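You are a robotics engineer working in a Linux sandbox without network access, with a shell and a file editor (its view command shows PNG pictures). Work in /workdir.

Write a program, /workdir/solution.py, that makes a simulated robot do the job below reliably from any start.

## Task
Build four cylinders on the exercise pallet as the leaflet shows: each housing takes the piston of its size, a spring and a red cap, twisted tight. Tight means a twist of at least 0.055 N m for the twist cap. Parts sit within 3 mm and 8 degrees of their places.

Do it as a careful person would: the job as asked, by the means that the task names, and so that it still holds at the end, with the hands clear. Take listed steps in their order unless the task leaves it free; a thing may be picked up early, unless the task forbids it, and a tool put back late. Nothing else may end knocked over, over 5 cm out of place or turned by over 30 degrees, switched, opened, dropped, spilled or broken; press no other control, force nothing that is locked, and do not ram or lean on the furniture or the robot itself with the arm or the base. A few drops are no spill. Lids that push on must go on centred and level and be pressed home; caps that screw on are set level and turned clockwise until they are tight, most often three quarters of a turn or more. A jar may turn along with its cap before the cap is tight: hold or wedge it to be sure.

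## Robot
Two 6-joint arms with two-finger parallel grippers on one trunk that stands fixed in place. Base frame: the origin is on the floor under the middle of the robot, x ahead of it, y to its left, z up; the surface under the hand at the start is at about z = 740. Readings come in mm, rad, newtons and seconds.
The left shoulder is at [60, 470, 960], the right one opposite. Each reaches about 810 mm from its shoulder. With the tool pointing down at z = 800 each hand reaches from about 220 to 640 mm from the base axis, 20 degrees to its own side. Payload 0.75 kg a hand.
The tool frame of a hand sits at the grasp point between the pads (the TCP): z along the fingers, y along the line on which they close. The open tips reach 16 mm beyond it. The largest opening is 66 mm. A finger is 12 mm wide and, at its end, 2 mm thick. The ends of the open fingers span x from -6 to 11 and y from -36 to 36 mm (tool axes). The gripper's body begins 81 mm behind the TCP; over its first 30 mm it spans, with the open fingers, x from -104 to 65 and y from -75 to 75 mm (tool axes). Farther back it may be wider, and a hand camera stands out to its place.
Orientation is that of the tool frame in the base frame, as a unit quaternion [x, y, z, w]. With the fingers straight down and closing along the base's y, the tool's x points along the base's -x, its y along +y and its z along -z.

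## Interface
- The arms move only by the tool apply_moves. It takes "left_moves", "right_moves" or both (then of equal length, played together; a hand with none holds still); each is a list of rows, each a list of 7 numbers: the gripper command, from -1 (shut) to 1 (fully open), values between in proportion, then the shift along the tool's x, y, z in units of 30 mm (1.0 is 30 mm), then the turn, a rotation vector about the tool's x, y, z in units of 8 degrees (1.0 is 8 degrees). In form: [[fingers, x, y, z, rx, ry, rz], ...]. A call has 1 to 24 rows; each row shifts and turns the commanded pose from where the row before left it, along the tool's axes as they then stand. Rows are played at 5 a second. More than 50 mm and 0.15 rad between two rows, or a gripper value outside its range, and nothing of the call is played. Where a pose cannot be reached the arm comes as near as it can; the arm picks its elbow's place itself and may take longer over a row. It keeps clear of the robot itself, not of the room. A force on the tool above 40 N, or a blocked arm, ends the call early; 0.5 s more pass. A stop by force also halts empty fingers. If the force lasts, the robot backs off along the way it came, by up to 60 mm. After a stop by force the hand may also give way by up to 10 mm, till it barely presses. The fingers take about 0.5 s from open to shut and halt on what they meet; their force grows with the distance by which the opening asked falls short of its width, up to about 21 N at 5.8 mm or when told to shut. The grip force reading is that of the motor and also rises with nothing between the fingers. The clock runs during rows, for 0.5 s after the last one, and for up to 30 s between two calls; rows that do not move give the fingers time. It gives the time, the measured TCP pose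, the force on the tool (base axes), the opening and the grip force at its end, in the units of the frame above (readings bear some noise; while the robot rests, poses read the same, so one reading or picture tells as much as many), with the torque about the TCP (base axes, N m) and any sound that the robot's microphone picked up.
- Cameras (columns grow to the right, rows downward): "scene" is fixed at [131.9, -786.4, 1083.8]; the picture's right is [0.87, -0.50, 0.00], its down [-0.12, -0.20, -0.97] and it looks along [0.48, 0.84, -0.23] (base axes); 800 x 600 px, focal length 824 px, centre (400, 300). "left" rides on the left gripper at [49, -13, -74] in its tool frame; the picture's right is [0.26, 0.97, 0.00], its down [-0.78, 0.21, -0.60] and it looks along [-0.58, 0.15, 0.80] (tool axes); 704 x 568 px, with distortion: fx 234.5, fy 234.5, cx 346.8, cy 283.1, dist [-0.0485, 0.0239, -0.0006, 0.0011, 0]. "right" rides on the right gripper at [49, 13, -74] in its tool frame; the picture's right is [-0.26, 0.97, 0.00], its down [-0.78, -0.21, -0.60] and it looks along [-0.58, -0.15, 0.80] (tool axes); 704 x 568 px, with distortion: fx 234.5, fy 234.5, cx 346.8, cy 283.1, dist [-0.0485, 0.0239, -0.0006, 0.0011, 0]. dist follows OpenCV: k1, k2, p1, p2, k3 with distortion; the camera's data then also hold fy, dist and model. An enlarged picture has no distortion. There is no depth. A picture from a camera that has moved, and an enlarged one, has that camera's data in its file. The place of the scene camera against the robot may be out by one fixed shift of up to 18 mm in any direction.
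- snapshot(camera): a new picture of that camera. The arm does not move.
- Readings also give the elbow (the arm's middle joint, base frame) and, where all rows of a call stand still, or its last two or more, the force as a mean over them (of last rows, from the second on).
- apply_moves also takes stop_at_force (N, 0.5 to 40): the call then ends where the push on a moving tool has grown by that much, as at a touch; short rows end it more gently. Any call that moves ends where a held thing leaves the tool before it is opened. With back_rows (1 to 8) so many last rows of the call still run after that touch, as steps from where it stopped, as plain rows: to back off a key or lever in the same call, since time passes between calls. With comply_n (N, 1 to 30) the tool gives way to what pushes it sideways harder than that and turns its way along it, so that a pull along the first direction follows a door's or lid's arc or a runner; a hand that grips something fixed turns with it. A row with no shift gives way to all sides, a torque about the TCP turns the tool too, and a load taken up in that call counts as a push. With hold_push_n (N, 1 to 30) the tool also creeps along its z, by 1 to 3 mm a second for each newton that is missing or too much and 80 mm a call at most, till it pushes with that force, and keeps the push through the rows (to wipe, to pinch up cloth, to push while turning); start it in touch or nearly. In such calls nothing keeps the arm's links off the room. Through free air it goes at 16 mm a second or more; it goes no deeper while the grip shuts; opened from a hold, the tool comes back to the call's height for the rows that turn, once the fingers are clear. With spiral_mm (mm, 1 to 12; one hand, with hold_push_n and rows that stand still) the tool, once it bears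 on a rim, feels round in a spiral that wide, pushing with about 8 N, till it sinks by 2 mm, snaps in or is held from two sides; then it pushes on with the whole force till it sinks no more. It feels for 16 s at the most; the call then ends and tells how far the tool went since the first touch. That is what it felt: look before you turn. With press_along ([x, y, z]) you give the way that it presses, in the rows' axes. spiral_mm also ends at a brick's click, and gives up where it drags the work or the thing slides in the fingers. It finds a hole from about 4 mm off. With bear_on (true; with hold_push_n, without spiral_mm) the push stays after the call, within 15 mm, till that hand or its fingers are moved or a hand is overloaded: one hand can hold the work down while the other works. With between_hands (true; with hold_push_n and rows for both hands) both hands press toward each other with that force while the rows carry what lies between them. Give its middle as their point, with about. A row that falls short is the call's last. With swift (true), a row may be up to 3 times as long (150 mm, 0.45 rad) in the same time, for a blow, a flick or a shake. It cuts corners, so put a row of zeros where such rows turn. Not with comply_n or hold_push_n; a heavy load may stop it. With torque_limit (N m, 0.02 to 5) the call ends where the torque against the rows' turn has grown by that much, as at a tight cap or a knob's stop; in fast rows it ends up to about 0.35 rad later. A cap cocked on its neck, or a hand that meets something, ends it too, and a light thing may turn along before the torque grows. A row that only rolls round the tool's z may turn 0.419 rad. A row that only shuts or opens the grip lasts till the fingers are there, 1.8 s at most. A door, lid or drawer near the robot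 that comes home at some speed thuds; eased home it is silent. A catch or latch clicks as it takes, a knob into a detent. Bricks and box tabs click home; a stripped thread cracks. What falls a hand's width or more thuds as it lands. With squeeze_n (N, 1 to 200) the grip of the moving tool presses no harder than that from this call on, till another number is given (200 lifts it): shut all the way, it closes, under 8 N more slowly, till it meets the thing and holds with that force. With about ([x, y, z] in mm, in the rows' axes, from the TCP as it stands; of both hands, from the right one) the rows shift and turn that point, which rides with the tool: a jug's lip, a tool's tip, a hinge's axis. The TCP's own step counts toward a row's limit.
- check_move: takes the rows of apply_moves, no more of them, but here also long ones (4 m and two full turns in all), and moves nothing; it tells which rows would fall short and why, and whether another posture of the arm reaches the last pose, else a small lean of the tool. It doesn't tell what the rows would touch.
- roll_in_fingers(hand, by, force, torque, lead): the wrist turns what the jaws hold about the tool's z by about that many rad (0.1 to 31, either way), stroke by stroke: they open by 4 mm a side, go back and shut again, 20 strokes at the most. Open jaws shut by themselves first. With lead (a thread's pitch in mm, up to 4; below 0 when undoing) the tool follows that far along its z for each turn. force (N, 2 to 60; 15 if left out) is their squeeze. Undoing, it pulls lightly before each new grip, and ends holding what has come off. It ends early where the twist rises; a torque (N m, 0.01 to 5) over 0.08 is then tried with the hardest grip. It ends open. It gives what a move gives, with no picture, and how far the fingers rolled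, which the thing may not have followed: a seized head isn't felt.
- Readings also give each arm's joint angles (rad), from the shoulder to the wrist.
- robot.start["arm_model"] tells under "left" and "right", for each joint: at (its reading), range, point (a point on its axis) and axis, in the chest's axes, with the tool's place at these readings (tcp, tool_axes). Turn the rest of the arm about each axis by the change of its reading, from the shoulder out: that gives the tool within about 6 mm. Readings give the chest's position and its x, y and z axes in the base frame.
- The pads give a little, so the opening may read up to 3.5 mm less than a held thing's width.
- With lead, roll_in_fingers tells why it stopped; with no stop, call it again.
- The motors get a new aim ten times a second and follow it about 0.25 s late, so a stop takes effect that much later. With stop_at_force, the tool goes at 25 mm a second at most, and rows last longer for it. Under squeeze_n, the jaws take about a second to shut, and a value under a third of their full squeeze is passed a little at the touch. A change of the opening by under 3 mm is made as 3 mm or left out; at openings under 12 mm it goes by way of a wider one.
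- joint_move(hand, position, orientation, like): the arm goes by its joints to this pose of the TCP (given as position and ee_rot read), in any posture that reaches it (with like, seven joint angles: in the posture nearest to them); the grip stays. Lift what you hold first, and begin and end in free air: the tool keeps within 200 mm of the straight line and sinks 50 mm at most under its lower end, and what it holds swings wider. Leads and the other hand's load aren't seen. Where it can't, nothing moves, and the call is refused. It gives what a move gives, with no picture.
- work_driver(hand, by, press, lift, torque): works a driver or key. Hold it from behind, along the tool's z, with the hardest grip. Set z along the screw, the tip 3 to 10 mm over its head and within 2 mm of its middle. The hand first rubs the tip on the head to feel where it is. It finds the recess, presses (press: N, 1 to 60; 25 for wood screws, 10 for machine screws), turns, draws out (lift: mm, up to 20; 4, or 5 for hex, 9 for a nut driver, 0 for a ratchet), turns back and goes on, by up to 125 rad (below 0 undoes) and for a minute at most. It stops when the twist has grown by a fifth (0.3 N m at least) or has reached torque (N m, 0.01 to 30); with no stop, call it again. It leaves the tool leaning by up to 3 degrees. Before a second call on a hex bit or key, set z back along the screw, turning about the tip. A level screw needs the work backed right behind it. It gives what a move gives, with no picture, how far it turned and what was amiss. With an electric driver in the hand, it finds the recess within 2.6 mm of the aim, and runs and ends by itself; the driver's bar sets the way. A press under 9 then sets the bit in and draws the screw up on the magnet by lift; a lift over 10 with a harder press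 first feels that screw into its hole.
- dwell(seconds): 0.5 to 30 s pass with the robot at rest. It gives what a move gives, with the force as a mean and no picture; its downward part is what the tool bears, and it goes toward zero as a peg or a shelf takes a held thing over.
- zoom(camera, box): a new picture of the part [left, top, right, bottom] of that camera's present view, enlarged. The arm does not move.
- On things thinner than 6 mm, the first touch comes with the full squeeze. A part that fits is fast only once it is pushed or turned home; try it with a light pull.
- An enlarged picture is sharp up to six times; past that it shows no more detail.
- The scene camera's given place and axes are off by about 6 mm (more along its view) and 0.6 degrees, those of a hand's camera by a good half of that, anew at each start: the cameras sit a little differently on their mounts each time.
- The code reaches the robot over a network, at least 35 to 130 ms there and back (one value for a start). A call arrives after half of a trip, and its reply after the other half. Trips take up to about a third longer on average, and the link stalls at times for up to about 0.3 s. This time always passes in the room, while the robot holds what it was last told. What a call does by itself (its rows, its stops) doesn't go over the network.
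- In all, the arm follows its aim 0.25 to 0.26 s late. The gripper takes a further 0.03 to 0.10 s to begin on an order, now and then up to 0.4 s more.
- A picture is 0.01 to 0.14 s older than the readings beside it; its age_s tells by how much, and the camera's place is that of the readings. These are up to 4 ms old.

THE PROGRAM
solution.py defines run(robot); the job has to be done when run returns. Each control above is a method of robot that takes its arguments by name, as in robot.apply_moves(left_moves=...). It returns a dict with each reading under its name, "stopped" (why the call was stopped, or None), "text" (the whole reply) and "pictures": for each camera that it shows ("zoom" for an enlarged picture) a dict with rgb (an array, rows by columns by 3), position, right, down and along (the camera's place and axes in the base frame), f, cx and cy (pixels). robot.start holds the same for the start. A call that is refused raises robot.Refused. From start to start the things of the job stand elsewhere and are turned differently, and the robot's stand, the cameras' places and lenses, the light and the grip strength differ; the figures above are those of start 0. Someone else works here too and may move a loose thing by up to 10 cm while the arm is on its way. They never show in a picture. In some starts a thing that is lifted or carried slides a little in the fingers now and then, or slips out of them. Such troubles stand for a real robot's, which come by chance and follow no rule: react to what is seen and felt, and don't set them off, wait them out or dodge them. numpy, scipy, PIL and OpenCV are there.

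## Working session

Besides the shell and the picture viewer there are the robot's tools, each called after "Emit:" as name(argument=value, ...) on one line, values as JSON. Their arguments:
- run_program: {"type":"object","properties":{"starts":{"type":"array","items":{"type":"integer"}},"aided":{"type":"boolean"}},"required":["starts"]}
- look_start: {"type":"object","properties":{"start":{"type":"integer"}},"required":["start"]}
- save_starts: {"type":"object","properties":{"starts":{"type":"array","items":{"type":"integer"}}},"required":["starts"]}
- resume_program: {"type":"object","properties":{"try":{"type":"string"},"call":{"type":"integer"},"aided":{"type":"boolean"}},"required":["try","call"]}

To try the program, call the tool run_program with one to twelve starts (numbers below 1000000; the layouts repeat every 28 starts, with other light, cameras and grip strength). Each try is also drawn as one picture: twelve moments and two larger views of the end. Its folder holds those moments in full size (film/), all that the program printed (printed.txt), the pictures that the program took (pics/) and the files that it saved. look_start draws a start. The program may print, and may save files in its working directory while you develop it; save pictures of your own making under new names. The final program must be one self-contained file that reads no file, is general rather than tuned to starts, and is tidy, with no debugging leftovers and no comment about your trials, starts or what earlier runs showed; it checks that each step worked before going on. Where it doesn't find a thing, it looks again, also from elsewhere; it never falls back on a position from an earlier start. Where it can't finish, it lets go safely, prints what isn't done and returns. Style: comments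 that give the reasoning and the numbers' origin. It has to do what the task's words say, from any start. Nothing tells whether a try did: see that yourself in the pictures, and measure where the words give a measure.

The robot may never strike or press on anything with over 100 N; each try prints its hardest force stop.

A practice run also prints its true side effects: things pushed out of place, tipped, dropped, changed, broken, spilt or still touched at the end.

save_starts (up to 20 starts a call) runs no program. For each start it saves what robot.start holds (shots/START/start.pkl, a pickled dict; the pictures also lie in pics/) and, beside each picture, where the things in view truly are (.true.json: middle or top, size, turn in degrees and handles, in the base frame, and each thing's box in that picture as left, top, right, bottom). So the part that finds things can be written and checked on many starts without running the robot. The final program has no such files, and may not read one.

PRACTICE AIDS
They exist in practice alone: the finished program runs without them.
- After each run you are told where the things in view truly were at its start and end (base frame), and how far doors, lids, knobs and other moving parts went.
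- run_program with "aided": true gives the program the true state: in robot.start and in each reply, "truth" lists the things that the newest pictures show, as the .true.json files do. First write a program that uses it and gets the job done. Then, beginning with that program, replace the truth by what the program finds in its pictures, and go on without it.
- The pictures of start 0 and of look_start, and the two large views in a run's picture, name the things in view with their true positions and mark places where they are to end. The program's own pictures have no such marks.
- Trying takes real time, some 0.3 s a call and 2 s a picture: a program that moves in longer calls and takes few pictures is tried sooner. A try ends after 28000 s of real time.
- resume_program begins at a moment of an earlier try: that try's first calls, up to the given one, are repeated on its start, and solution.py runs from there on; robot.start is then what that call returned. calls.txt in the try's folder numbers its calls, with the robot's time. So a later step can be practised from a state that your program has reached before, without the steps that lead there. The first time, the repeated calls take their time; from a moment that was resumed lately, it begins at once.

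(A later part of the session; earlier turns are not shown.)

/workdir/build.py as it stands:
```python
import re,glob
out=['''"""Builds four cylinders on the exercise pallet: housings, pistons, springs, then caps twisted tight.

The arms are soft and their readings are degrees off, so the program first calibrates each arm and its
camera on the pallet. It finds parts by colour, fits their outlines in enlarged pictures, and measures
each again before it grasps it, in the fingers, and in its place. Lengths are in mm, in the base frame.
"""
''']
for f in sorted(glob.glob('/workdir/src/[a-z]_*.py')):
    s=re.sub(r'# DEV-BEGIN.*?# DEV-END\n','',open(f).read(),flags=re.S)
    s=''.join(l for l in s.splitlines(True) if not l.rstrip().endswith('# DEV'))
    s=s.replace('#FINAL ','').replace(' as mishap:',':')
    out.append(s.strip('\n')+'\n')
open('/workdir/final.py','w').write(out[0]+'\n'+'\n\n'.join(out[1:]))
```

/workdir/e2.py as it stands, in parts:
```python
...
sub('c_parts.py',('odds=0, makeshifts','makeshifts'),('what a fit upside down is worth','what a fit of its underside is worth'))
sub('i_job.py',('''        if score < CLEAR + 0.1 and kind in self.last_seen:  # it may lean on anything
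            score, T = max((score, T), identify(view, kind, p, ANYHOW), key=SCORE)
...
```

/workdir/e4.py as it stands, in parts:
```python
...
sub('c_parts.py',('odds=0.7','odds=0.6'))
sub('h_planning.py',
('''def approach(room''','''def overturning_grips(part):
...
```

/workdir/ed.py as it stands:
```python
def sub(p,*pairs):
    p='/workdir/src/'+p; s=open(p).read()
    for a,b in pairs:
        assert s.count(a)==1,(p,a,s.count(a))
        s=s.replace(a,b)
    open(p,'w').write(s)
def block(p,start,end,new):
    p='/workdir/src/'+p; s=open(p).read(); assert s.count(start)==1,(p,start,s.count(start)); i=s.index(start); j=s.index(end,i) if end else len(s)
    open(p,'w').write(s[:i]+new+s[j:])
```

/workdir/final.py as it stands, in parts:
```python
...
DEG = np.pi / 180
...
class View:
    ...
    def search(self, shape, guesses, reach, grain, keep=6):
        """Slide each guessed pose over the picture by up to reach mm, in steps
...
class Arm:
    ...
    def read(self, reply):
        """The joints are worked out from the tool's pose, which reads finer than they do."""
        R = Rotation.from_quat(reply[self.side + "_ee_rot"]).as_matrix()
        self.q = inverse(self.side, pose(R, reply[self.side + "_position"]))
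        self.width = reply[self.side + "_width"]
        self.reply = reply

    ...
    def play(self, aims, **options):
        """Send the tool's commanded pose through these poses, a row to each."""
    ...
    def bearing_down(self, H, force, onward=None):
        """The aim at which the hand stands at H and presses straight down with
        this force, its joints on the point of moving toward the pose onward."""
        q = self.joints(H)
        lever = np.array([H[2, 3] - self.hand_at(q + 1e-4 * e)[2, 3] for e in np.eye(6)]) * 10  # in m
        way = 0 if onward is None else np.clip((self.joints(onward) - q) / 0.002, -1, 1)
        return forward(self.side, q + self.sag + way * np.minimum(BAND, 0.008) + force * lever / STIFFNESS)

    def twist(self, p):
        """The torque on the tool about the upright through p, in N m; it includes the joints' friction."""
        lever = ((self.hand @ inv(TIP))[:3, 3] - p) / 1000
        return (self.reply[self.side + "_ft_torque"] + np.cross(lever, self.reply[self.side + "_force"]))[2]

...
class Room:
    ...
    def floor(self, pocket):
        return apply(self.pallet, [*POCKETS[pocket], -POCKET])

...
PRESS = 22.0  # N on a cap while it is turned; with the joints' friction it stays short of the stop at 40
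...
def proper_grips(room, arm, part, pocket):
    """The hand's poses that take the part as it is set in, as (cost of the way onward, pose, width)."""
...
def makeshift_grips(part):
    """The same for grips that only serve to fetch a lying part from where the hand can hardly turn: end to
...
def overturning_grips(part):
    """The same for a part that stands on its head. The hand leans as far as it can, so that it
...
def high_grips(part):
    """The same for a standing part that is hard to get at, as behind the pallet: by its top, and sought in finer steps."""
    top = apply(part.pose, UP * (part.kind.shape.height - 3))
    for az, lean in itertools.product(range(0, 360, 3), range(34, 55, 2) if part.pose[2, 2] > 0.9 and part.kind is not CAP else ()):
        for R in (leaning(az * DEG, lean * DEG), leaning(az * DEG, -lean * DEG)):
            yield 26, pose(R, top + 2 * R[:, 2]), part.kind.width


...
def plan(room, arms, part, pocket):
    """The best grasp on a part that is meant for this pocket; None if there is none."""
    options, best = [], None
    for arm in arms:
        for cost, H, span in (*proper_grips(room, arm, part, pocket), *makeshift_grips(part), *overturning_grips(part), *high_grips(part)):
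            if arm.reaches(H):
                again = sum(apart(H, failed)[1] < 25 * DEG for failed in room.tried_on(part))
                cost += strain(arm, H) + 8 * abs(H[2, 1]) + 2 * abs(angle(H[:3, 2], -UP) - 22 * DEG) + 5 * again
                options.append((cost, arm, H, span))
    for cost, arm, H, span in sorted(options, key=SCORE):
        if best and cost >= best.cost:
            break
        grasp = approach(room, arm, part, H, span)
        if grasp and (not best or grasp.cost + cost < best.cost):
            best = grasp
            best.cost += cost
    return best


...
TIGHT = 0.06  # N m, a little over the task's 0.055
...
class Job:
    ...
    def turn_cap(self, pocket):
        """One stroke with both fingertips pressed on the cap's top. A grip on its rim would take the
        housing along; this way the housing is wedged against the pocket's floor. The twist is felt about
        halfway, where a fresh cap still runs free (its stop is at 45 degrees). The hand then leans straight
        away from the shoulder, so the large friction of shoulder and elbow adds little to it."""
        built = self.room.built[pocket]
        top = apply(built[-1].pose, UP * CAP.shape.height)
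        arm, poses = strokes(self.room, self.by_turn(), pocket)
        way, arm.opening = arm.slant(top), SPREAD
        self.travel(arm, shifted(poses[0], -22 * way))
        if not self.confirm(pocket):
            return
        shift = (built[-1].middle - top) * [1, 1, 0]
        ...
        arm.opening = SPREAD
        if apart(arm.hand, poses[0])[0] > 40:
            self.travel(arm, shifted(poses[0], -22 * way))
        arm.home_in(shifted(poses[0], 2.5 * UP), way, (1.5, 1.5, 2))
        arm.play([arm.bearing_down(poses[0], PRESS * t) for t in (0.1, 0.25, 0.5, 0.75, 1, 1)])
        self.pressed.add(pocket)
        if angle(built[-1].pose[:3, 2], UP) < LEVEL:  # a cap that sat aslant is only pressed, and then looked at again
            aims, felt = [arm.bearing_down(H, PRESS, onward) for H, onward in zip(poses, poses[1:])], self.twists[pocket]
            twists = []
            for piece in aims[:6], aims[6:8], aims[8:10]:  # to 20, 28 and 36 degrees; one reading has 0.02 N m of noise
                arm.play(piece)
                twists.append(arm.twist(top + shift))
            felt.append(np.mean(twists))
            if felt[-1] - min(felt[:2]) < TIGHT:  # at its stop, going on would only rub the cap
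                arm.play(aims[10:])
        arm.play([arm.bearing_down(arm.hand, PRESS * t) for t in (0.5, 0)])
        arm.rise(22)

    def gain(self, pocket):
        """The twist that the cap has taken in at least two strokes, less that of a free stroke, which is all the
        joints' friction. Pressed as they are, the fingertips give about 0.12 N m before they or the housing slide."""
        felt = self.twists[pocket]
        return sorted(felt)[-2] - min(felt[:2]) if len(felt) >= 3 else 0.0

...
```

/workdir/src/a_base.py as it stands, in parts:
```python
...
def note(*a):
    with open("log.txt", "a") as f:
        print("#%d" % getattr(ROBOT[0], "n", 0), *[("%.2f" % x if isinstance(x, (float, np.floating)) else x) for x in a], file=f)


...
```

Emit:
run_program(starts=[364,365,366,367,368,369,371,372,373,374,375,377])

```text
start 364: the program ran to its end; ended at 1155 s after 819 calls; force stops 0; side effects: none; picture: runs/073_start364/film.png
truly, at the start (base frame, mm): narrow housing middle [678.0, 380.0, 757.0], turned -113.0 degrees; narrow piston middle [486.0, 362.0, 760.0], turned -126.0 degrees; piston spring middle [691.0, -351.0, 747.0], turned -92.0 degrees; wide housing middle [556.0, 338.0, 760.0], turned -47.0 degrees; wide piston middle [480.0, 419.0, 760.0], turned 178.0 degrees; piston spring middle [562.0, -361.0, 756.0], turned 169.0 degrees; wide housing middle [634.0, 450.0, 758.0], turned -96.0 degrees; wide piston middle [469.0, 323.0, 760.0], turned 77.0 degrees; piston spring middle [407.0, -256.0, 748.0], turned -173.0 degrees; wide housing middle [525.0, 189.0, 760.0], turned -11.0 degrees; wide piston middle [656.0, 317.0, 760.0], turned -78.0 degrees; piston spring middle [513.0, -224.0, 756.0],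 turned 100.0 degrees; twist cap middle [611.0, -140.0, 762.0], turned -89.0 degrees; twist cap middle [611.0, -210.0, 762.0], turned -64.0 degrees; twist cap middle [612.0, -279.0, 762.0], turned -39.0 degrees; twist cap middle [613.0, -349.0, 762.0], turned -14.0 degrees
truly, at the end (base frame, mm): narrow housing middle [577.0, 69.0, 801.0], turned 170.0 degrees; wide housing middle [576.0, 1.0, 801.0], turned -136.0 degrees; wide piston middle [465.0, 70.0, 804.0], turned 107.0 degrees; wide housing middle [465.0, 2.0, 801.0], turned 140.0 degrees; wide housing middle [465.0, 71.0, 801.0], turned -65.0 degrees; wide piston middle [465.0, 3.0, 804.0], turned -128.0 degrees; twist cap middle [577.0, 69.0, 814.0], turned -122.0 degrees; twist cap middle [576.0, 1.0, 814.0], turned -53.0 degrees; twist cap middle [465.0, 71.0, 814.0], turned -72.0 degrees; twist cap middle [465.0, 2.0, 814.0], turned -26.0 degrees; hose plug middle [498.0, -422.0, 746.0], turned -90.0 degrees; hose plug middle [498.0, -458.0, 746.0], turned 90.0 degrees; hose plug middle [498.0, -487.0, 746.0], turned -90.0 degrees; hose plug middle [498.0, 492.0, 746.0], turned 90.0 degrees; housing board middle [565.0, 300.0, 744.0], turned -90.0 degrees; cap board middle [569.0, -246.0, 753.0], turned -90.0 degrees
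The far left cylinder is built; its cap took 0.07 N m.
The far right cylinder is built; its cap took 0.06 N m.
Not sure: the near left cap is on and was turned, but not felt to be tight.
The near right cylinder is built; its cap took 0.08 N m.

start 365: the program ran to its end; ended at 1011 s after 710 calls; force stops 0; side effects: none; picture: runs/073_start365/film.png
truly, at the start (base frame, mm): narrow housing middle [635.0, 418.0, 760.0], turned 81.0 degrees; narrow piston middle [485.0, 358.0, 760.0], turned 154.0 degrees; piston spring middle [504.0, -177.0, 756.0], turned -130.0 degrees; wide housing middle [483.0, 230.0, 760.0], turned -176.0 degrees; wide piston middle [677.0, 251.0, 755.0], turned 124.0 degrees; piston spring middle [553.0, -329.0, 756.0], turned -79.0 degrees; wide housing middle [542.0, 342.0, 760.0], turned -61.0 degrees; wide piston middle [612.0, 284.0, 760.0], turned -90.0 degrees; piston spring middle [498.0, -277.0, 756.0], turned 136.0 degrees; wide housing middle [629.0, 190.0, 760.0], turned 35.0 degrees; wide piston middle [454.0, 440.0, 755.0], turned -48.0 degrees; piston spring middle [483.0, -233.0, 756.0], turned -29.0 degrees; twist cap middle [602.0, -132.0, 762.0], turned -88.0 degrees; twist cap middle [604.0, -201.0, 762.0], turned -63.0 degrees; twist cap middle [606.0, -271.0, 762.0], turned -38.0 degrees; twist cap middle [608.0, -340.0, 762.0], turned -13.0 degrees
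truly, at the end (base frame, mm): narrow housing middle [577.0, 68.0, 801.0], turned 53.0 degrees; wide housing middle [576.0, 1.0, 801.0], turned -93.0 degrees; wide piston middle [466.0, 70.0, 804.0], turned 31.0 degrees; piston spring middle [465.0, 4.0, 804.0], turned -57.0 degrees; wide housing middle [465.0, 3.0, 801.0], turned -109.0 degrees; wide housing middle [466.0, 70.0, 801.0], turned -27.0 degrees; wide piston middle [465.0, 3.0, 804.0], turned -128.0 degrees; twist cap middle [576.0, 1.0, 814.0], turned -174.0 degrees; twist cap middle [577.0, 68.0, 814.0], turned -70.0 degrees; twist cap middle [466.0, 70.0, 814.0], turned -79.0 degrees; twist cap middle [465.0, 3.0, 814.0], turned -38.0 degrees; hose plug middle [498.0, -422.0, 746.0], turned -90.0 degrees; hose plug middle [498.0, 492.0, 746.0], turned 90.0 degrees; housing board middle [565.0, 300.0, 744.0], turned -90.0 degrees; cap board middle [563.0, -235.0, 753.0], turned -88.0 degrees; hose plug middle [498.0, 528.0, 746.0], turned -90.0 degrees
The far left cylinder is built; its cap took 0.06 N m.
The far right cylinder is built; its cap took 0.07 N m.
Not sure: the near left cap is on and was turned, but not felt to be tight.
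The near right cylinder is built; its cap took 0.08 N m.

start 366: the program ran to its end; ended at 1299 s after 833 calls; force stops 0; side effects: none; picture: runs/073_start366/film.png
truly, at the start (base frame, mm): narrow housing middle [467.0, 232.0, 760.0], turned -71.0 degrees; narrow piston middle [621.0, 329.0, 760.0], turned 71.0 degrees; piston spring middle [646.0, -358.0, 756.0], turned -17.0 degrees; wide housing middle [645.0, 200.0, 760.0], turned 97.0 degrees; piston spring middle [476.0, -188.0, 756.0], turned -70.0 degrees; wide housing middle [452.0, 307.0, 757.0], turned 48.0 degrees; wide piston middle [589.0, 133.0, 747.0], turned 16.0 degrees; piston spring middle [495.0, -289.0, 756.0], turned -100.0 degrees; wide housing middle [671.0, 272.0, 759.0], turned -4.0 degrees; wide piston middle [621.0, 276.0, 760.0], turned -168.0 degrees; piston spring middle [457.0, -351.0, 756.0], turned -36.0 degrees; twist cap middle [599.0, -134.0, 762.0], turned -91.0 degrees; twist cap middle [598.0, -204.0, 762.0], turned -66.0 degrees; twist cap middle [597.0, -274.0, 762.0], turned -41.0 degrees; twist cap middle [595.0, -343.0, 762.0], turned -16.0 degrees; exercise pallet middle [520.0, 35.0, 772.0], turned -90.0 degrees
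truly, at the end (base frame, mm): narrow housing middle [577.0, 68.0, 801.0], turned 28.0 degrees; narrow piston middle [577.0, 68.0, 804.0], turned 39.0 degrees; piston spring middle [465.0, 2.0, 804.0], turned 1.0 degrees; wide housing middle [576.0, -1.0, 801.0], turned 52.0 degrees; wide piston middle [466.0, 69.0, 804.0], turned -169.0 degrees; piston spring middle [577.0, 68.0, 804.0], turned -48.0 degrees; wide housing middle [466.0, 69.0, 801.0], turned 169.0 degrees; wide piston middle [464.0, 1.0, 804.0], turned 173.0 degrees; piston spring middle [576.0, -2.0, 804.0], turned -22.0 degrees; wide housing middle [465.0, 2.0, 801.0], turned -71.0 degrees; wide piston middle [575.0, -1.0, 804.0], turned 55.0 degrees; twist cap middle [577.0, 68.0, 814.0], turned -112.0 degrees; twist cap middle [576.0, -1.0, 814.0], turned -73.0 degrees; twist cap middle [466.0, 69.0, 814.0], turned -90.0 degrees; twist cap middle [465.0, 2.0, 814.0], turned -46.0 degrees; hose plug middle [498.0, -458.0, 746.0], turned 90.0 degrees
The far left cylinder is built; its cap took 0.07 N m.
Not sure: the far right cap is on and was turned, but not felt to be tight.
The near left cylinder is built; its cap took 0.06 N m.
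The near right cylinder is built; its cap took 0.13 N m.

start 367: the program ran to its end; ended at 1205 s after 779 calls; force stops 0; side effects: none; picture: runs/073_start367/film.png
truly, at the start (base frame, mm): narrow housing middle [456.0, 254.0, 758.0], turned 127.0 degrees; narrow piston middle [639.0, 257.0, 760.0], turned -16.0 degrees; piston spring middle [673.0, -90.0, 748.0], turned 0.0 degrees; wide housing middle [601.0, 170.0, 760.0], turned -77.0 degrees; wide piston middle [438.0, 315.0, 747.0], turned 39.0 degrees; piston spring middle [558.0, -171.0, 756.0], turned -122.0 degrees; wide housing middle [483.0, 424.0, 760.0], turned -31.0 degrees; wide piston middle [587.0, 469.0, 748.0], turned -35.0 degrees; piston spring middle [427.0, -280.0, 748.0], turned -157.0 degrees; wide housing middle [604.0, 324.0, 760.0], turned 118.0 degrees; wide piston middle [566.0, 253.0, 760.0], turned -173.0 degrees; piston spring middle [472.0, -233.0, 756.0], turned -53.0 degrees; twist cap middle [610.0, -126.0, 762.0], turned -90.0 degrees; twist cap middle [610.0, -195.0, 762.0], turned -65.0 degrees; twist cap middle [610.0, -265.0, 762.0], turned -40.0 degrees; twist cap middle [610.0, -334.0, 762.0], turned -15.0 degrees
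truly, at the end (base frame, mm): narrow housing middle [577.0, 68.0, 801.0], turned -120.0 degrees; narrow piston middle [577.0, 69.0, 804.0], turned -57.0 degrees; piston spring middle [465.0, 1.0, 804.0], turned -66.0 degrees; wide housing middle [576.0, 1.0, 801.0], turned -146.0 degrees; wide piston middle [466.0, 70.0, 804.0], turned 158.0 degrees; piston spring middle [577.0, 68.0, 804.0], turned -86.0 degrees; wide housing middle [465.0, 2.0, 801.0], turned -130.0 degrees; wide piston middle [465.0, 2.0, 804.0], turned 101.0 degrees; wide housing middle [466.0, 70.0, 801.0], turned 73.0 degrees; wide piston middle [576.0, 0.0, 804.0], turned 74.0 degrees; twist cap middle [577.0, 68.0, 814.0], turned -129.0 degrees; twist cap middle [576.0, 1.0, 814.0], turned -167.0 degrees; twist cap middle [466.0, 70.0, 814.0], turned -41.0 degrees; twist cap middle [465.0, 2.0, 814.0], turned -47.0 degrees; hose plug middle [498.0, -422.0, 746.0], turned -90.0 degrees; hose plug middle [498.0, -458.0, 746.0], turned 90.0 degrees
The far left cylinder is built; its cap took 0.10 N m.
The far right cylinder is built; its cap took 0.08 N m.
The near left cylinder is built; its cap took 0.08 N m.
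The near right cylinder is built; its cap took 0.13 N m.

start 368: the program ran to its end; ended at 1145 s after 757 calls; force stops 0; side effects: none; picture: runs/073_start368/film.png
truly, at the start (base frame, mm): narrow housing middle [455.0, 279.0, 758.0], turned 122.0 degrees; narrow piston middle [508.0, 368.0, 760.0], turned -172.0 degrees; piston spring middle [498.0, -116.0, 756.0], turned 151.0 degrees; wide housing middle [628.0, 250.0, 760.0], turned 34.0 degrees; wide piston middle [530.0, 221.0, 760.0], turned -94.0 degrees; piston spring middle [495.0, -155.0, 756.0], turned 178.0 degrees; wide housing middle [459.0, 399.0, 758.0], turned -102.0 degrees; wide piston middle [571.0, 471.0, 747.0], turned -4.0 degrees; piston spring middle [434.0, -257.0, 748.0], turned -125.0 degrees; wide housing middle [609.0, 361.0, 760.0], turned 136.0 degrees; wide piston middle [663.0, 329.0, 760.0], turned -113.0 degrees; piston spring middle [504.0, -228.0, 756.0], turned 165.0 degrees; twist cap middle [610.0, -126.0, 762.0], turned -90.0 degrees; twist cap middle [610.0, -195.0, 762.0], turned -65.0 degrees; twist cap middle [610.0, -265.0, 762.0], turned -40.0 degrees; twist cap middle [610.0, -335.0, 762.0], turned -15.0 degrees
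truly, at the end (base frame, mm): narrow housing middle [576.0, 68.0, 801.0], turned -128.0 degrees; piston spring middle [578.0, 0.0, 804.0], turned 111.0 degrees; wide housing middle [576.0, 1.0, 801.0], turned -106.0 degrees; wide housing middle [465.0, 2.0, 801.0], turned -40.0 degrees; wide piston middle [465.0, 2.0, 804.0], turned -67.0 degrees; wide housing middle [465.0, 70.0, 801.0], turned 85.0 degrees; twist cap middle [576.0, 68.0, 814.0], turned -108.0 degrees; twist cap middle [576.0, 1.0, 814.0], turned -132.0 degrees; twist cap middle [465.0, 70.0, 814.0], turned -70.0 degrees; twist cap middle [465.0, 2.0, 814.0], turned -35.0 degrees; hose plug middle [498.0, -422.0, 746.0], turned -90.0 degrees; housing board middle [565.0, 299.0, 744.0], turned -92.0 degrees; hose plug middle [498.0, 492.0, 746.0], turned 90.0 degrees; hose plug middle [498.0, -523.0, 746.0], turned 90.0 degrees; cap board middle [568.0, -233.0, 753.0], turned -91.0 degrees; hose plug middle [498.0, 528.0, 746.0], turned -90.0 degrees
The far left cylinder is built; its cap took 0.13 N m.
The far right cylinder is built; its cap took 0.07 N m.
The near left cylinder is built; its cap took 0.07 N m.
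The near right cylinder is built; its cap took 0.14 N m.

start 369: the program ran to its end; ended at 1050 s after 727 calls; force stops 0; side effects: none; picture: runs/073_start369/film.png
truly, at the start (base frame, mm): narrow housing middle [472.0, 412.0, 760.0], turned -54.0 degrees; narrow piston middle [663.0, 258.0, 760.0], turned -127.0 degrees; piston spring middle [483.0, -118.0, 756.0], turned -39.0 degrees; wide housing middle [555.0, 312.0, 760.0], turned -9.0 degrees; wide piston middle [506.0, 475.0, 760.0], turned 77.0 degrees; piston spring middle [559.0, -175.0, 756.0], turned 170.0 degrees; wide housing middle [638.0, 211.0, 760.0], turned 100.0 degrees; wide piston middle [508.0, 241.0, 760.0], turned -144.0 degrees; piston spring middle [479.0, -279.0, 756.0], turned 90.0 degrees; wide housing middle [472.0, 323.0, 760.0], turned -27.0 degrees; wide piston middle [549.0, 518.0, 747.0], turned 0.0 degrees; piston spring middle [519.0, -173.0, 756.0], turned 69.0 degrees; twist cap middle [614.0, -79.0, 762.0], turned -94.0 degrees; twist cap middle [610.0, -148.0, 762.0], turned -69.0 degrees; twist cap middle [605.0, -218.0, 762.0], turned -44.0 degrees; twist cap middle [601.0, -287.0, 762.0], turned -19.0 degrees
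truly, at the end (base frame, mm): narrow housing middle [577.0, 118.0, 801.0], turned -134.0 degrees; wide housing middle [576.0, 50.0, 801.0], turned -94.0 degrees; wide piston middle [465.0, 118.0, 804.0], turned -6.0 degrees; wide housing middle [465.0, 52.0, 801.0], turned 51.0 degrees; wide piston middle [577.0, 50.0, 804.0], turned 98.0 degrees; wide housing middle [466.0, 118.0, 801.0], turned -92.0 degrees; wide piston middle [465.0, 52.0, 804.0], turned -45.0 degrees; twist cap middle [577.0, 118.0, 814.0], turned -128.0 degrees; twist cap middle [576.0, 50.0, 814.0], turned -85.0 degrees; twist cap middle [466.0, 118.0, 814.0], turned -18.0 degrees; twist cap middle [465.0, 52.0, 814.0], turned -42.0 degrees; hose plug middle [498.0, -372.0, 746.0], turned -90.0 degrees; hose plug middle [498.0, -408.0, 746.0], turned 90.0 degrees; housing board middle [565.0, 350.0, 744.0], turned -90.0 degrees; hose plug middle [498.0, 542.0, 746.0], turned 90.0 degrees; cap board middle [567.0, -184.0, 753.0], turned -93.0 degrees
The far left cylinder is built; its cap took 0.08 N m.
The far right cylinder is built; its cap took 0.07 N m.
The near left cylinder is built; its cap took 0.17 N m.
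The near right cylinder is built; its cap took 0.09 N m.

start 371: the program ran to its end; ended at 1145 s after 764 calls; force stops 0; side effects: none; picture: runs/073_start371/film.png
truly, at the start (base frame, mm): narrow housing middle [466.0, 450.0, 758.0], turned 1.0 degrees; narrow piston middle [691.0, 281.0, 746.0], turned 90.0 degrees; piston spring middle [565.0, -287.0, 756.0], turned 83.0 degrees; wide housing middle [637.0, 196.0, 760.0], turned 174.0 degrees; wide piston middle [602.0, 262.0, 760.0], turned -33.0 degrees; piston spring middle [495.0, -167.0, 756.0], turned -9.0 degrees; wide housing middle [619.0, 349.0, 760.0], turned -70.0 degrees; wide piston middle [435.0, 383.0, 747.0], turned -94.0 degrees; piston spring middle [518.0, -255.0, 756.0], turned 90.0 degrees; wide housing middle [457.0, 201.0, 759.0], turned 91.0 degrees; wide piston middle [476.0, 264.0, 760.0], turned 27.0 degrees; piston spring middle [465.0, -315.0, 747.0], turned -105.0 degrees; twist cap middle [624.0, -135.0, 762.0], turned -89.0 degrees; twist cap middle [625.0, -205.0, 762.0], turned -64.0 degrees; twist cap middle [626.0, -274.0, 762.0], turned -39.0 degrees; twist cap middle [628.0, -344.0, 762.0], turned -14.0 degrees
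truly, at the end (base frame, mm): narrow housing middle [577.0, 69.0, 801.0], turned -137.0 degrees; wide housing middle [576.0, 1.0, 801.0], turned 124.0 degrees; wide piston middle [465.0, 70.0, 804.0], turned -66.0 degrees; wide housing middle [465.0, 71.0, 801.0], turned -136.0 degrees; wide piston middle [465.0, 3.0, 804.0], turned 144.0 degrees; wide housing middle [465.0, 2.0, 801.0], turned -150.0 degrees; twist cap middle [576.0, 1.0, 814.0], turned -160.0 degrees; twist cap middle [577.0, 69.0, 814.0], turned -68.0 degrees; twist cap middle [465.0, 71.0, 814.0], turned -63.0 degrees; twist cap middle [465.0, 2.0, 814.0], turned -37.0 degrees; hose plug middle [498.0, -422.0, 746.0], turned -90.0 degrees; hose plug middle [498.0, 492.0, 746.0], turned 90.0 degrees; housing board middle [565.0, 300.0, 744.0], turned -90.0 degrees; hose plug middle [498.0, 528.0, 746.0], turned -90.0 degrees; cap board middle [583.0, -240.0, 753.0], turned -89.0 degrees; hose plug middle [498.0, 557.0, 746.0], turned 90.0 degrees
The far left cylinder is built; its cap took 0.08 N m.
The far right cylinder is built; its cap took 0.09 N m.
The near left cylinder is built; its cap took 0.09 N m.
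The near right cylinder is built; its cap took 0.10 N m.

start 372: the program ran to its end; ended at 1173 s after 800 calls; force stops 1, the hardest at 40 N; side effects: none; picture: runs/073_start372/film.png
truly, at the start (base frame, mm): narrow housing middle [585.0, 333.0, 760.0], turned 167.0 degrees; narrow piston middle [689.0, 360.0, 746.0], turned -80.0 degrees; piston spring middle [478.0, -383.0, 748.0], turned -130.0 degrees; wide housing middle [476.0, 242.0, 760.0], turned 32.0 degrees; wide piston middle [571.0, 401.0, 760.0], turned -169.0 degrees; piston spring middle [504.0, -195.0, 756.0], turned 150.0 degrees; wide housing middle [624.0, 436.0, 760.0], turned 168.0 degrees; wide piston middle [469.0, 307.0, 760.0], turned -62.0 degrees; piston spring middle [411.0, -263.0, 748.0], turned -122.0 degrees; wide housing middle [673.0, 197.0, 758.0], turned -104.0 degrees; wide piston middle [542.0, 227.0, 760.0], turned -80.0 degrees; piston spring middle [498.0, -320.0, 756.0], turned -49.0 degrees; twist cap middle [610.0, -126.0, 762.0], turned -90.0 degrees; twist cap middle [610.0, -195.0, 762.0], turned -65.0 degrees; twist cap middle [610.0, -265.0, 762.0], turned -40.0 degrees; twist cap middle [610.0, -334.0, 762.0], turned -15.0 degrees
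truly, at the end (base frame, mm): narrow housing middle [577.0, 68.0, 801.0], turned 99.0 degrees; wide housing middle [575.0, 1.0, 801.0], turned 127.0 degrees; wide piston middle [465.0, 3.0, 804.0], turned 138.0 degrees; wide housing middle [465.0, 71.0, 801.0], turned 74.0 degrees; wide piston middle [465.0, 72.0, 804.0], turned -121.0 degrees; wide housing middle [464.0, 3.0, 801.0], turned 159.0 degrees; twist cap middle [577.0, 68.0, 814.0], turned -85.0 degrees; twist cap middle [575.0, 1.0, 814.0], turned -142.0 degrees; twist cap middle [465.0, 71.0, 814.0], turned -119.0 degrees; twist cap middle [464.0, 3.0, 814.0], turned -81.0 degrees; hose plug middle [498.0, -422.0, 746.0], turned -90.0 degrees; hose plug middle [498.0, -458.0, 746.0], turned 90.0 degrees; hose plug middle [498.0, 492.0, 746.0], turned 90.0 degrees; housing board middle [565.0, 300.0, 744.0], turned -90.0 degrees; hose plug middle [498.0, 528.0, 746.0], turned -90.0 degrees; cap board middle [569.0, -230.0, 753.0], turned -90.0 degrees
The far left cylinder is built; its cap took 0.08 N m.
The far right cylinder is built; its cap took 0.07 N m.
Not sure: the near left cap is on and was turned, but not felt to be tight.
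The near right cylinder is built; its cap took 0.07 N m.

start 373: the program ran to its end; ended at 1134 s after 780 calls; force stops 0; side effects: none; picture: runs/073_start373/film.png
truly, at the start (base frame, mm): narrow housing middle [586.0, 373.0, 760.0], turned 52.0 degrees; narrow piston middle [487.0, 235.0, 760.0], turned 50.0 degrees; piston spring middle [524.0, -181.0, 756.0], turned 20.0 degrees; wide housing middle [484.0, 331.0, 760.0], turned -166.0 degrees; wide piston middle [604.0, 178.0, 760.0], turned -130.0 degrees; piston spring middle [665.0, -371.0, 756.0], turned 16.0 degrees; wide housing middle [671.0, 418.0, 759.0], turned -155.0 degrees; wide piston middle [432.0, 404.0, 747.0], turned -142.0 degrees; piston spring middle [509.0, -257.0, 756.0], turned -159.0 degrees; wide housing middle [585.0, 238.0, 760.0], turned 154.0 degrees; wide piston middle [525.0, 195.0, 760.0], turned -90.0 degrees; piston spring middle [443.0, -241.0, 748.0], turned -64.0 degrees; twist cap middle [626.0, -135.0, 762.0], turned -92.0 degrees; twist cap middle [623.0, -205.0, 762.0], turned -67.0 degrees; twist cap middle [620.0, -274.0, 762.0], turned -42.0 degrees; twist cap middle [618.0, -344.0, 762.0], turned -17.0 degrees
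truly, at the end (base frame, mm): narrow housing middle [576.0, 68.0, 801.0], turned -26.0 degrees; wide housing middle [576.0, 1.0, 801.0], turned -69.0 degrees; wide piston middle [465.0, 71.0, 804.0], turned 165.0 degrees; piston spring middle [464.0, 1.0, 804.0], turned 32.0 degrees; wide housing middle [464.0, 2.0, 801.0], turned 137.0 degrees; wide piston middle [465.0, 2.0, 804.0], turned -1.0 degrees; wide housing middle [465.0, 70.0, 801.0], turned 96.0 degrees; twist cap middle [576.0, 68.0, 814.0], turned -136.0 degrees; twist cap middle [576.0, 1.0, 814.0], turned -139.0 degrees; twist cap middle [465.0, 70.0, 814.0], turned -75.0 degrees; twist cap middle [464.0, 2.0, 814.0], turned -46.0 degrees; hose plug middle [498.0, -422.0, 746.0], turned -90.0 degrees; hose plug middle [498.0, 492.0, 746.0], turned 90.0 degrees; housing board middle [565.0, 300.0, 744.0], turned -90.0 degrees; cap board middle [579.0, -236.0, 753.0], turned -92.0 degrees; hose plug middle [498.0, 528.0, 746.0], turned -90.0 degrees
The far left cylinder is built; its cap took 0.08 N m.
The far right cylinder is built; its cap took 0.08 N m.
Not sure: the near left cap is on and was turned, but not felt to be tight.
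The near right cylinder is built; its cap took 0.10 N m.

start 374: the program ran to its end; ended at 1149 s after 808 calls; force stops 0; side effects: none; picture: runs/073_start374/film.png
truly, at the start (base frame, mm): narrow housing middle [665.0, 344.0, 758.0], turned -164.0 degrees; narrow piston middle [465.0, 447.0, 752.0], turned 110.0 degrees; piston spring middle [486.0, -193.0, 756.0], turned 89.0 degrees; wide housing middle [460.0, 190.0, 760.0], turned -4.0 degrees; wide piston middle [502.0, 430.0, 760.0], turned -147.0 degrees; piston spring middle [662.0, -102.0, 756.0], turned 60.0 degrees; wide housing middle [567.0, 420.0, 760.0], turned 88.0 degrees; wide piston middle [471.0, 324.0, 760.0], turned -98.0 degrees; piston spring middle [427.0, -337.0, 748.0], turned -57.0 degrees; wide housing middle [596.0, 218.0, 760.0], turned 26.0 degrees; wide piston middle [530.0, 224.0, 760.0], turned 98.0 degrees; twist cap middle [612.0, -134.0, 762.0], turned -90.0 degrees; twist cap middle [613.0, -204.0, 762.0], turned -65.0 degrees; twist cap middle [613.0, -274.0, 762.0], turned -40.0 degrees; twist cap middle [613.0, -343.0, 762.0], turned -15.0 degrees; housing board middle [555.0, 295.0, 744.0], turned -90.0 degrees
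truly, at the end (base frame, mm): narrow housing middle [577.0, 68.0, 801.0], turned 157.0 degrees; narrow piston middle [576.0, 68.0, 804.0], turned -167.0 degrees; wide housing middle [576.0, 1.0, 801.0], turned 79.0 degrees; wide piston middle [465.0, 2.0, 804.0], turned 118.0 degrees; wide housing middle [465.0, 2.0, 801.0], turned 25.0 degrees; wide piston middle [466.0, 70.0, 804.0], turned -162.0 degrees; piston spring middle [466.0, 69.0, 804.0], turned -11.0 degrees; wide housing middle [466.0, 70.0, 801.0], turned -38.0 degrees; twist cap middle [576.0, 1.0, 814.0], turned -79.0 degrees; twist cap middle [577.0, 68.0, 814.0], turned -116.0 degrees; twist cap middle [466.0, 70.0, 814.0], turned -65.0 degrees; twist cap middle [465.0, 2.0, 814.0], turned -41.0 degrees; hose plug middle [498.0, -422.0, 746.0], turned -90.0 degrees; housing board middle [555.0, 295.0, 744.0], turned -90.0 degrees; cap board middle [569.0, -239.0, 753.0], turned -90.0 degrees; hose plug middle [498.0, 528.0, 746.0], turned -90.0 degrees
The far left cylinder is built; its cap took 0.09 N m.
The far right cylinder is built; its cap took 0.07 N m.
The near left cylinder is built; its cap took 0.06 N m.
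The near right cylinder is built; its cap took 0.11 N m.

start 375: the program ran to its end; ended at 1384 s after 933 calls; force stops 0; side effects: none; picture: runs/073_start375/film.png
truly, at the start (base frame, mm): narrow housing middle [676.0, 430.0, 758.0], turned 180.0 degrees; narrow piston middle [438.0, 276.0, 746.0], turned 123.0 degrees; piston spring middle [540.0, -290.0, 756.0], turned 137.0 degrees; wide housing middle [460.0, 219.0, 759.0], turned 76.0 degrees; piston spring middle [535.0, -229.0, 756.0], turned 6.0 degrees; wide housing middle [634.0, 365.0, 760.0], turned 84.0 degrees; wide piston middle [524.0, 284.0, 760.0], turned 151.0 degrees; wide housing middle [623.0, 276.0, 760.0], turned -3.0 degrees; wide piston middle [524.0, 326.0, 760.0], turned 113.0 degrees; piston spring middle [478.0, -207.0, 756.0], turned 24.0 degrees; twist cap middle [610.0, -126.0, 762.0], turned -90.0 degrees; twist cap middle [610.0, -195.0, 762.0], turned -65.0 degrees; twist cap middle [610.0, -265.0, 762.0], turned -40.0 degrees; twist cap middle [610.0, -334.0, 762.0], turned -15.0 degrees; housing board middle [565.0, 300.0, 744.0], turned -90.0 degrees; exercise pallet middle [520.0, 35.0, 772.0], turned -90.0 degrees
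truly, at the end (base frame, mm): narrow housing middle [577.0, 68.0, 801.0], turned 121.0 degrees; narrow piston middle [577.0, 68.0, 804.0], turned 28.0 degrees; wide housing middle [576.0, -1.0, 801.0], turned 143.0 degrees; wide piston middle [466.0, 69.0, 804.0], turned 71.0 degrees; wide housing middle [464.0, 2.0, 801.0], turned 36.0 degrees; wide piston middle [576.0, -1.0, 804.0], turned -26.0 degrees; wide housing middle [466.0, 69.0, 801.0], turned -66.0 degrees; wide piston middle [464.0, 2.0, 804.0], turned 94.0 degrees; twist cap middle [577.0, 68.0, 814.0], turned -95.0 degrees; twist cap middle [466.0, 69.0, 814.0], turned -179.0 degrees; twist cap middle [576.0, -1.0, 814.0], turned 169.0 degrees; twist cap middle [464.0, 2.0, 814.0], turned -54.0 degrees; hose plug middle [498.0, -422.0, 746.0], turned -90.0 degrees; housing board middle [565.0, 300.0, 744.0], turned -90.0 degrees; hose plug middle [498.0, 492.0, 746.0], turned 90.0 degrees; cap board middle [567.0, -229.0, 753.0], turned -90.0 degrees
The far left cylinder is built; its cap took 0.08 N m.
Not sure: the far right cap is on and was turned, but not felt to be tight.
The near left cylinder is built; its cap took 0.09 N m.
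The near right cylinder is built; its cap took 0.06 N m.

start 377: the program ran to its end; ended at 1139 s after 774 calls; force stops 0; side effects: none; picture: runs/073_start377/film.png
truly, at the start (base frame, mm): narrow housing middle [459.0, 401.0, 759.0], turned 164.0 degrees; narrow piston middle [548.0, 295.0, 760.0], turned 121.0 degrees; piston spring middle [544.0, -328.0, 756.0], turned -101.0 degrees; wide housing middle [470.0, 289.0, 760.0], turned 165.0 degrees; wide piston middle [522.0, 370.0, 760.0], turned -130.0 degrees; piston spring middle [663.0, -152.0, 756.0], turned -155.0 degrees; wide housing middle [617.0, 433.0, 760.0], turned 94.0 degrees; wide piston middle [511.0, 234.0, 760.0], turned -169.0 degrees; piston spring middle [470.0, -308.0, 756.0], turned -164.0 degrees; wide housing middle [593.0, 204.0, 760.0], turned 173.0 degrees; wide piston middle [434.0, 238.0, 747.0], turned 96.0 degrees; piston spring middle [470.0, -244.0, 756.0], turned 142.0 degrees; twist cap middle [610.0, -131.0, 762.0], turned -89.0 degrees; twist cap middle [611.0, -200.0, 762.0], turned -64.0 degrees; twist cap middle [612.0, -270.0, 762.0], turned -39.0 degrees; twist cap middle [612.0, -340.0, 762.0], turned -14.0 degrees
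truly, at the end (base frame, mm): narrow housing middle [577.0, 68.0, 801.0], turned -118.0 degrees; narrow piston middle [577.0, 68.0, 804.0], turned 117.0 degrees; wide housing middle [574.0, -1.0, 801.0], turned -145.0 degrees; wide piston middle [464.0, 2.0, 804.0], turned 148.0 degrees; wide housing middle [465.0, 2.0, 801.0], turned 29.0 degrees; wide piston middle [466.0, 70.0, 804.0], turned 125.0 degrees; wide housing middle [466.0, 70.0, 801.0], turned 109.0 degrees; twist cap middle [577.0, 68.0, 814.0], turned -76.0 degrees; twist cap middle [574.0, -1.0, 814.0], turned -141.0 degrees; twist cap middle [466.0, 70.0, 814.0], turned -80.0 degrees; twist cap middle [465.0, 2.0, 814.0], turned -41.0 degrees; hose plug middle [498.0, -422.0, 746.0], turned -90.0 degrees; hose plug middle [498.0, 492.0, 746.0], turned 90.0 degrees; housing board middle [565.0, 300.0, 744.0], turned -90.0 degrees; hose plug middle [498.0, 528.0, 746.0], turned -90.0 degrees; cap board middle [568.0, -235.0, 753.0], turned -89.0 degrees
The far left cylinder is built; its cap took 0.08 N m.
Not sure: the far right cap is on and was turned, but not felt to be tight.
The near left cylinder is built; its cap took 0.07 N m.
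The near right cylinder is built; its cap took 0.09 N m.
```

```bash
cd /workdir && cat > tw3.py <<'E'
import glob,re,collections,sys,numpy as np
np.set_printoptions(precision=1,suppress=True,linewidth=170)
D=collections.defaultdict(list)
PK={'far left':(576,68),'far right':(576,1),'near left':(465,69),'near right':(465,2)}
for d in sorted(glob.glob(f'runs/{sys.argv[1]}_*')):
    k=0;cur=[];pocket=None
    for l in open(d+'/log.txt'):
        m=re.search(r'===== \d (\S+ \S+)',l)
        if m: pocket=m[1]; k=0; cur=[]
        m=re.search(r'feel (\S+) F \[(.*?)\] drift \[(.*?)\]',l)
        if m: cur.append([float(m[1]),*np.array(m[2].split(),float),*map(float,m[3].split())])
        if 'STOPPED' in l and cur: cur=[]; k+=1
        m=re.search(r'twist (\w+) lean (\d+)',l)
        if m:
            b=np.arctan2(PK[pocket][1]-(470 if m[1]=='left' else -470),PK[pocket][0]-60); R=np.array([[np.cos(b),-np.sin(b)],[np.sin(b),np.cos(b)]])
            A=np.array(cur); A[:,1:3]=A[:,1:3]@R; A[:,4:6]=A[:,4:6]@R
            lever=.216*np.sin(np.radians(int(m[2])))*np.sin(np.radians([8,0,-8]))*100
            D[pocket,min(k,1)].append(np.c_[A,A[:,1]*lever]); k+=1; cur=[]
for k in sorted(D,key=str):
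    A=np.array(D[k]); M=np.median(A,0); print(k,len(A),'tw',A[:,:,0].mean(0),'sd',A[:,:,0].std(0),'Fr',M[:,1],'Fs',M[:,2],'Fz',M[:,3],'out',M[:,4],'side',M[:,5],'art',M[:,7])
E
python3 tw3.py 072
```

```text
('far left', 0) 6 tw [5.3 1.6 4.5] sd [3.1 1.9 1.7] Fr [ 9.5 -4.3 -9. ] Fs [-0.6 -0.3 -0.5] Fz [32.3 32.7 29.2] out [-0.7 -0.6 -1.2] side [-0.2 -0.4 -0.6] art [14.3  0.  13.8]
('far left', 1) 13 tw [23.  18.5 13.2] sd [8.5 7.9 3.9] Fr [  2.2  -9.8 -11.1] Fs [-1.1 -0.8 -1.2] Fz [33.7 32.2 29.2] out [-2.5 -2.1 -1.6] side [-2.3 -2.1 -2.1] art [ 3.3  0.  16.7]
('far right', 0) 6 tw [7.  1.9 6.8] sd [3.  3.5 4.2] Fr [ 6.9 -4.6 -6.5] Fs [-1.2  0.  -2. ] Fz [31.3 33.9 28.9] out [-0.6 -0.1 -1.1] side [-1.9 -2.  -2.2] art [14.8  0.  13.8]
('far right', 1) 13 tw [23.  10.9 10.6] sd [5.3 4.3 2.8] Fr [  3.7  -2.7 -10.1] Fs [-1.6 -0.8 -1.5] Fz [32.9 32.8 29.2] out [-2.1 -0.7 -1.7] side [-2.4 -2.4 -2.9] art [ 7.9  0.  19.6]
('near left', 0) 6 tw [4.6 2.1 7.3] sd [5.1 3.8 4.4] Fr [  9.4  -4.  -10.1] Fs [-0.6  0.  -0.5] Fz [32.3 33.9 28.9] out [-0.8 -0.7 -1.5] side [-1.9 -1.5 -1.4] art [16.2  0.  18.5]
('near left', 1) 14 tw [22.1 13.5  9.6] sd [4.4 6.5 5.2] Fr [ 3.8 -4.7 -9.2] Fs [-1.  -1.  -1.5] Fz [33.1 31.6 29. ] out [-2.4 -1.4 -1.9] side [-3.3 -3.4 -3.6] art [ 6.5  0.  16.2]
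('near right', 0) 6 tw [2.1 3.  2.6] sd [2.8 2.8 1.5] Fr [ 4.7 -5.4 -9.5] Fs [ 0.2 -0.  -0.7] Fz [32.  30.3 28.5] out [-1.8 -1.8 -2. ] side [-2.7 -2.5 -2.1] art [5.3 0.  9.8]
('near right', 1) 12 tw [24.  19.4 16.3] sd [6.2 6.3 5.3] Fr [  2.3 -10.  -13.5] Fs [-0.7 -0.7 -1.4] Fz [33.  31.6 29.4] out [-3.5 -3.4 -2.8] side [-2.8 -1.7 -1.7] art [ 2.7  0.  13.9]
```

```bash
cd /workdir && python3 - <<'E'
from ed import *
s=open('/workdir/src/i_job.py').read()
a=s.index("            twists = []\n"); b=s.index("        arm.play([arm.bearing_down(arm.hand, PRESS * t) for t in (0.5, 0)])")
s=s[:a]+'''            arm.play(aims[:6])
            felt.append(arm.twist(top + shift))
            note("  twist", arm.side, "lean", np.arccos(-poses[0][2, 2]) / DEG, "rows", 6, "daz", 0, "F", np.array(arm.reply[arm.side + "_force"]), np.array(felt) * 100)  # DEV
            if felt[-1] - min(felt[:2]) < TIGHT:  # at its stop, going on would only rub the cap
                arm.play(aims[6:])
'''+s[b:]
open('/workdir/src/i_job.py','w').write(s)
sub('i_job.py',
("""this way the housing is wedged against the pocket's floor. The twist is felt about
        halfway, where a fresh cap still runs free (its stop is at 45 degrees). The hand then leans straight
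        away from the shoulder, so the large friction of shoulder and elbow adds little to it.\"\"\"""",
"""this way the housing is wedged against the pocket's floor. The twist is felt after
        20 degrees: a fresh cap still runs free there (its stop is at 45), and shoulder and elbow have yet
        to turn back, as they do halfway, when their friction drags the fingertips and weakens the twist.\"\"\""""),
("Pressed as they are, the fingertips give about 0.12 N m before they or the housing slide.","The fingertips give about 0.006 N m for each newton of their press before they slide."))
sub('h_planning.py',
("""        for cost, H, span in (*proper_grips(room, arm, part, pocket), *makeshift_grips(part), *overturning_grips(part), *high_grips(part)):
""","""        for cost, H, span in (*proper_grips(room, arm, part, pocket), *makeshift_grips(part),
                              *overturning_grips(part), *high_grips(part)):
"""))
E
python3 build.py && cp final.py solution.py && cp final.py sol_074.py && python3 -c "import solution" && python3 unused.py; sed -n '/def turn_cap/,/def advance/p' solution.py; rm -rf src_bak_074; cp -r src src_bak_074
```

```text
unused def run
unused local hides {'eye'}
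max line 135 0
[]
    def turn_cap(self, pocket):
        """One stroke with both fingertips pressed on the cap's top. A grip on its rim would take the
        housing along; this way the housing is wedged against the pocket's floor. The twist is felt after
        20 degrees: a fresh cap still runs free there (its stop is at 45), and shoulder and elbow have yet
        to turn back, as they do halfway, when their friction drags the fingertips and weakens the twist."""
        built = self.room.built[pocket]
        top = apply(built[-1].pose, UP * CAP.shape.height)
        arm, poses = strokes(self.room, self.by_turn(), pocket)
        way, arm.opening = arm.slant(top), SPREAD
        self.travel(arm, shifted(poses[0], -22 * way))
        if not self.confirm(pocket):
            return
        shift = (built[-1].middle - top) * [1, 1, 0]
        poses = [shifted(H, shift) for H in poses]
        arm.opening = SPREAD
        if apart(arm.hand, poses[0])[0] > 40:
            self.travel(arm, shifted(poses[0], -22 * way))
        arm.home_in(shifted(poses[0], 2.5 * UP), way, (1.5, 1.5, 2))
        arm.play([arm.bearing_down(poses[0], PRESS * t) for t in (0.1, 0.25, 0.5, 0.75, 1, 1)])
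        self.pressed.add(pocket)
        if angle(built[-1].pose[:3, 2], UP) < LEVEL:  # a cap that sat aslant is only pressed, and then looked at again
            aims, felt = [arm.bearing_down(H, PRESS, onward) for H, onward in zip(poses, poses[1:])], self.twists[pocket]
            arm.play(aims[:6])
            felt.append(arm.twist(top + shift))
            if felt[-1] - min(felt[:2]) < TIGHT:  # at its stop, going on would only rub the cap
                arm.play(aims[6:])
        arm.play([arm.bearing_down(arm.hand, PRESS * t) for t in (0.5, 0)])
        arm.rise(22)

    def gain(self, pocket):
        """The twist that the cap has taken in at least two strokes, less that of a free stroke, which is all the
        joints' friction. The fingertips give about 0.006 N m for each newton of their press before they slide."""
        felt = self.twists[pocket]
        return sorted(felt)[-2] - min(felt[:2]) if len(felt) >= 3 else 0.0

    def advance(self, pocket, step):
```

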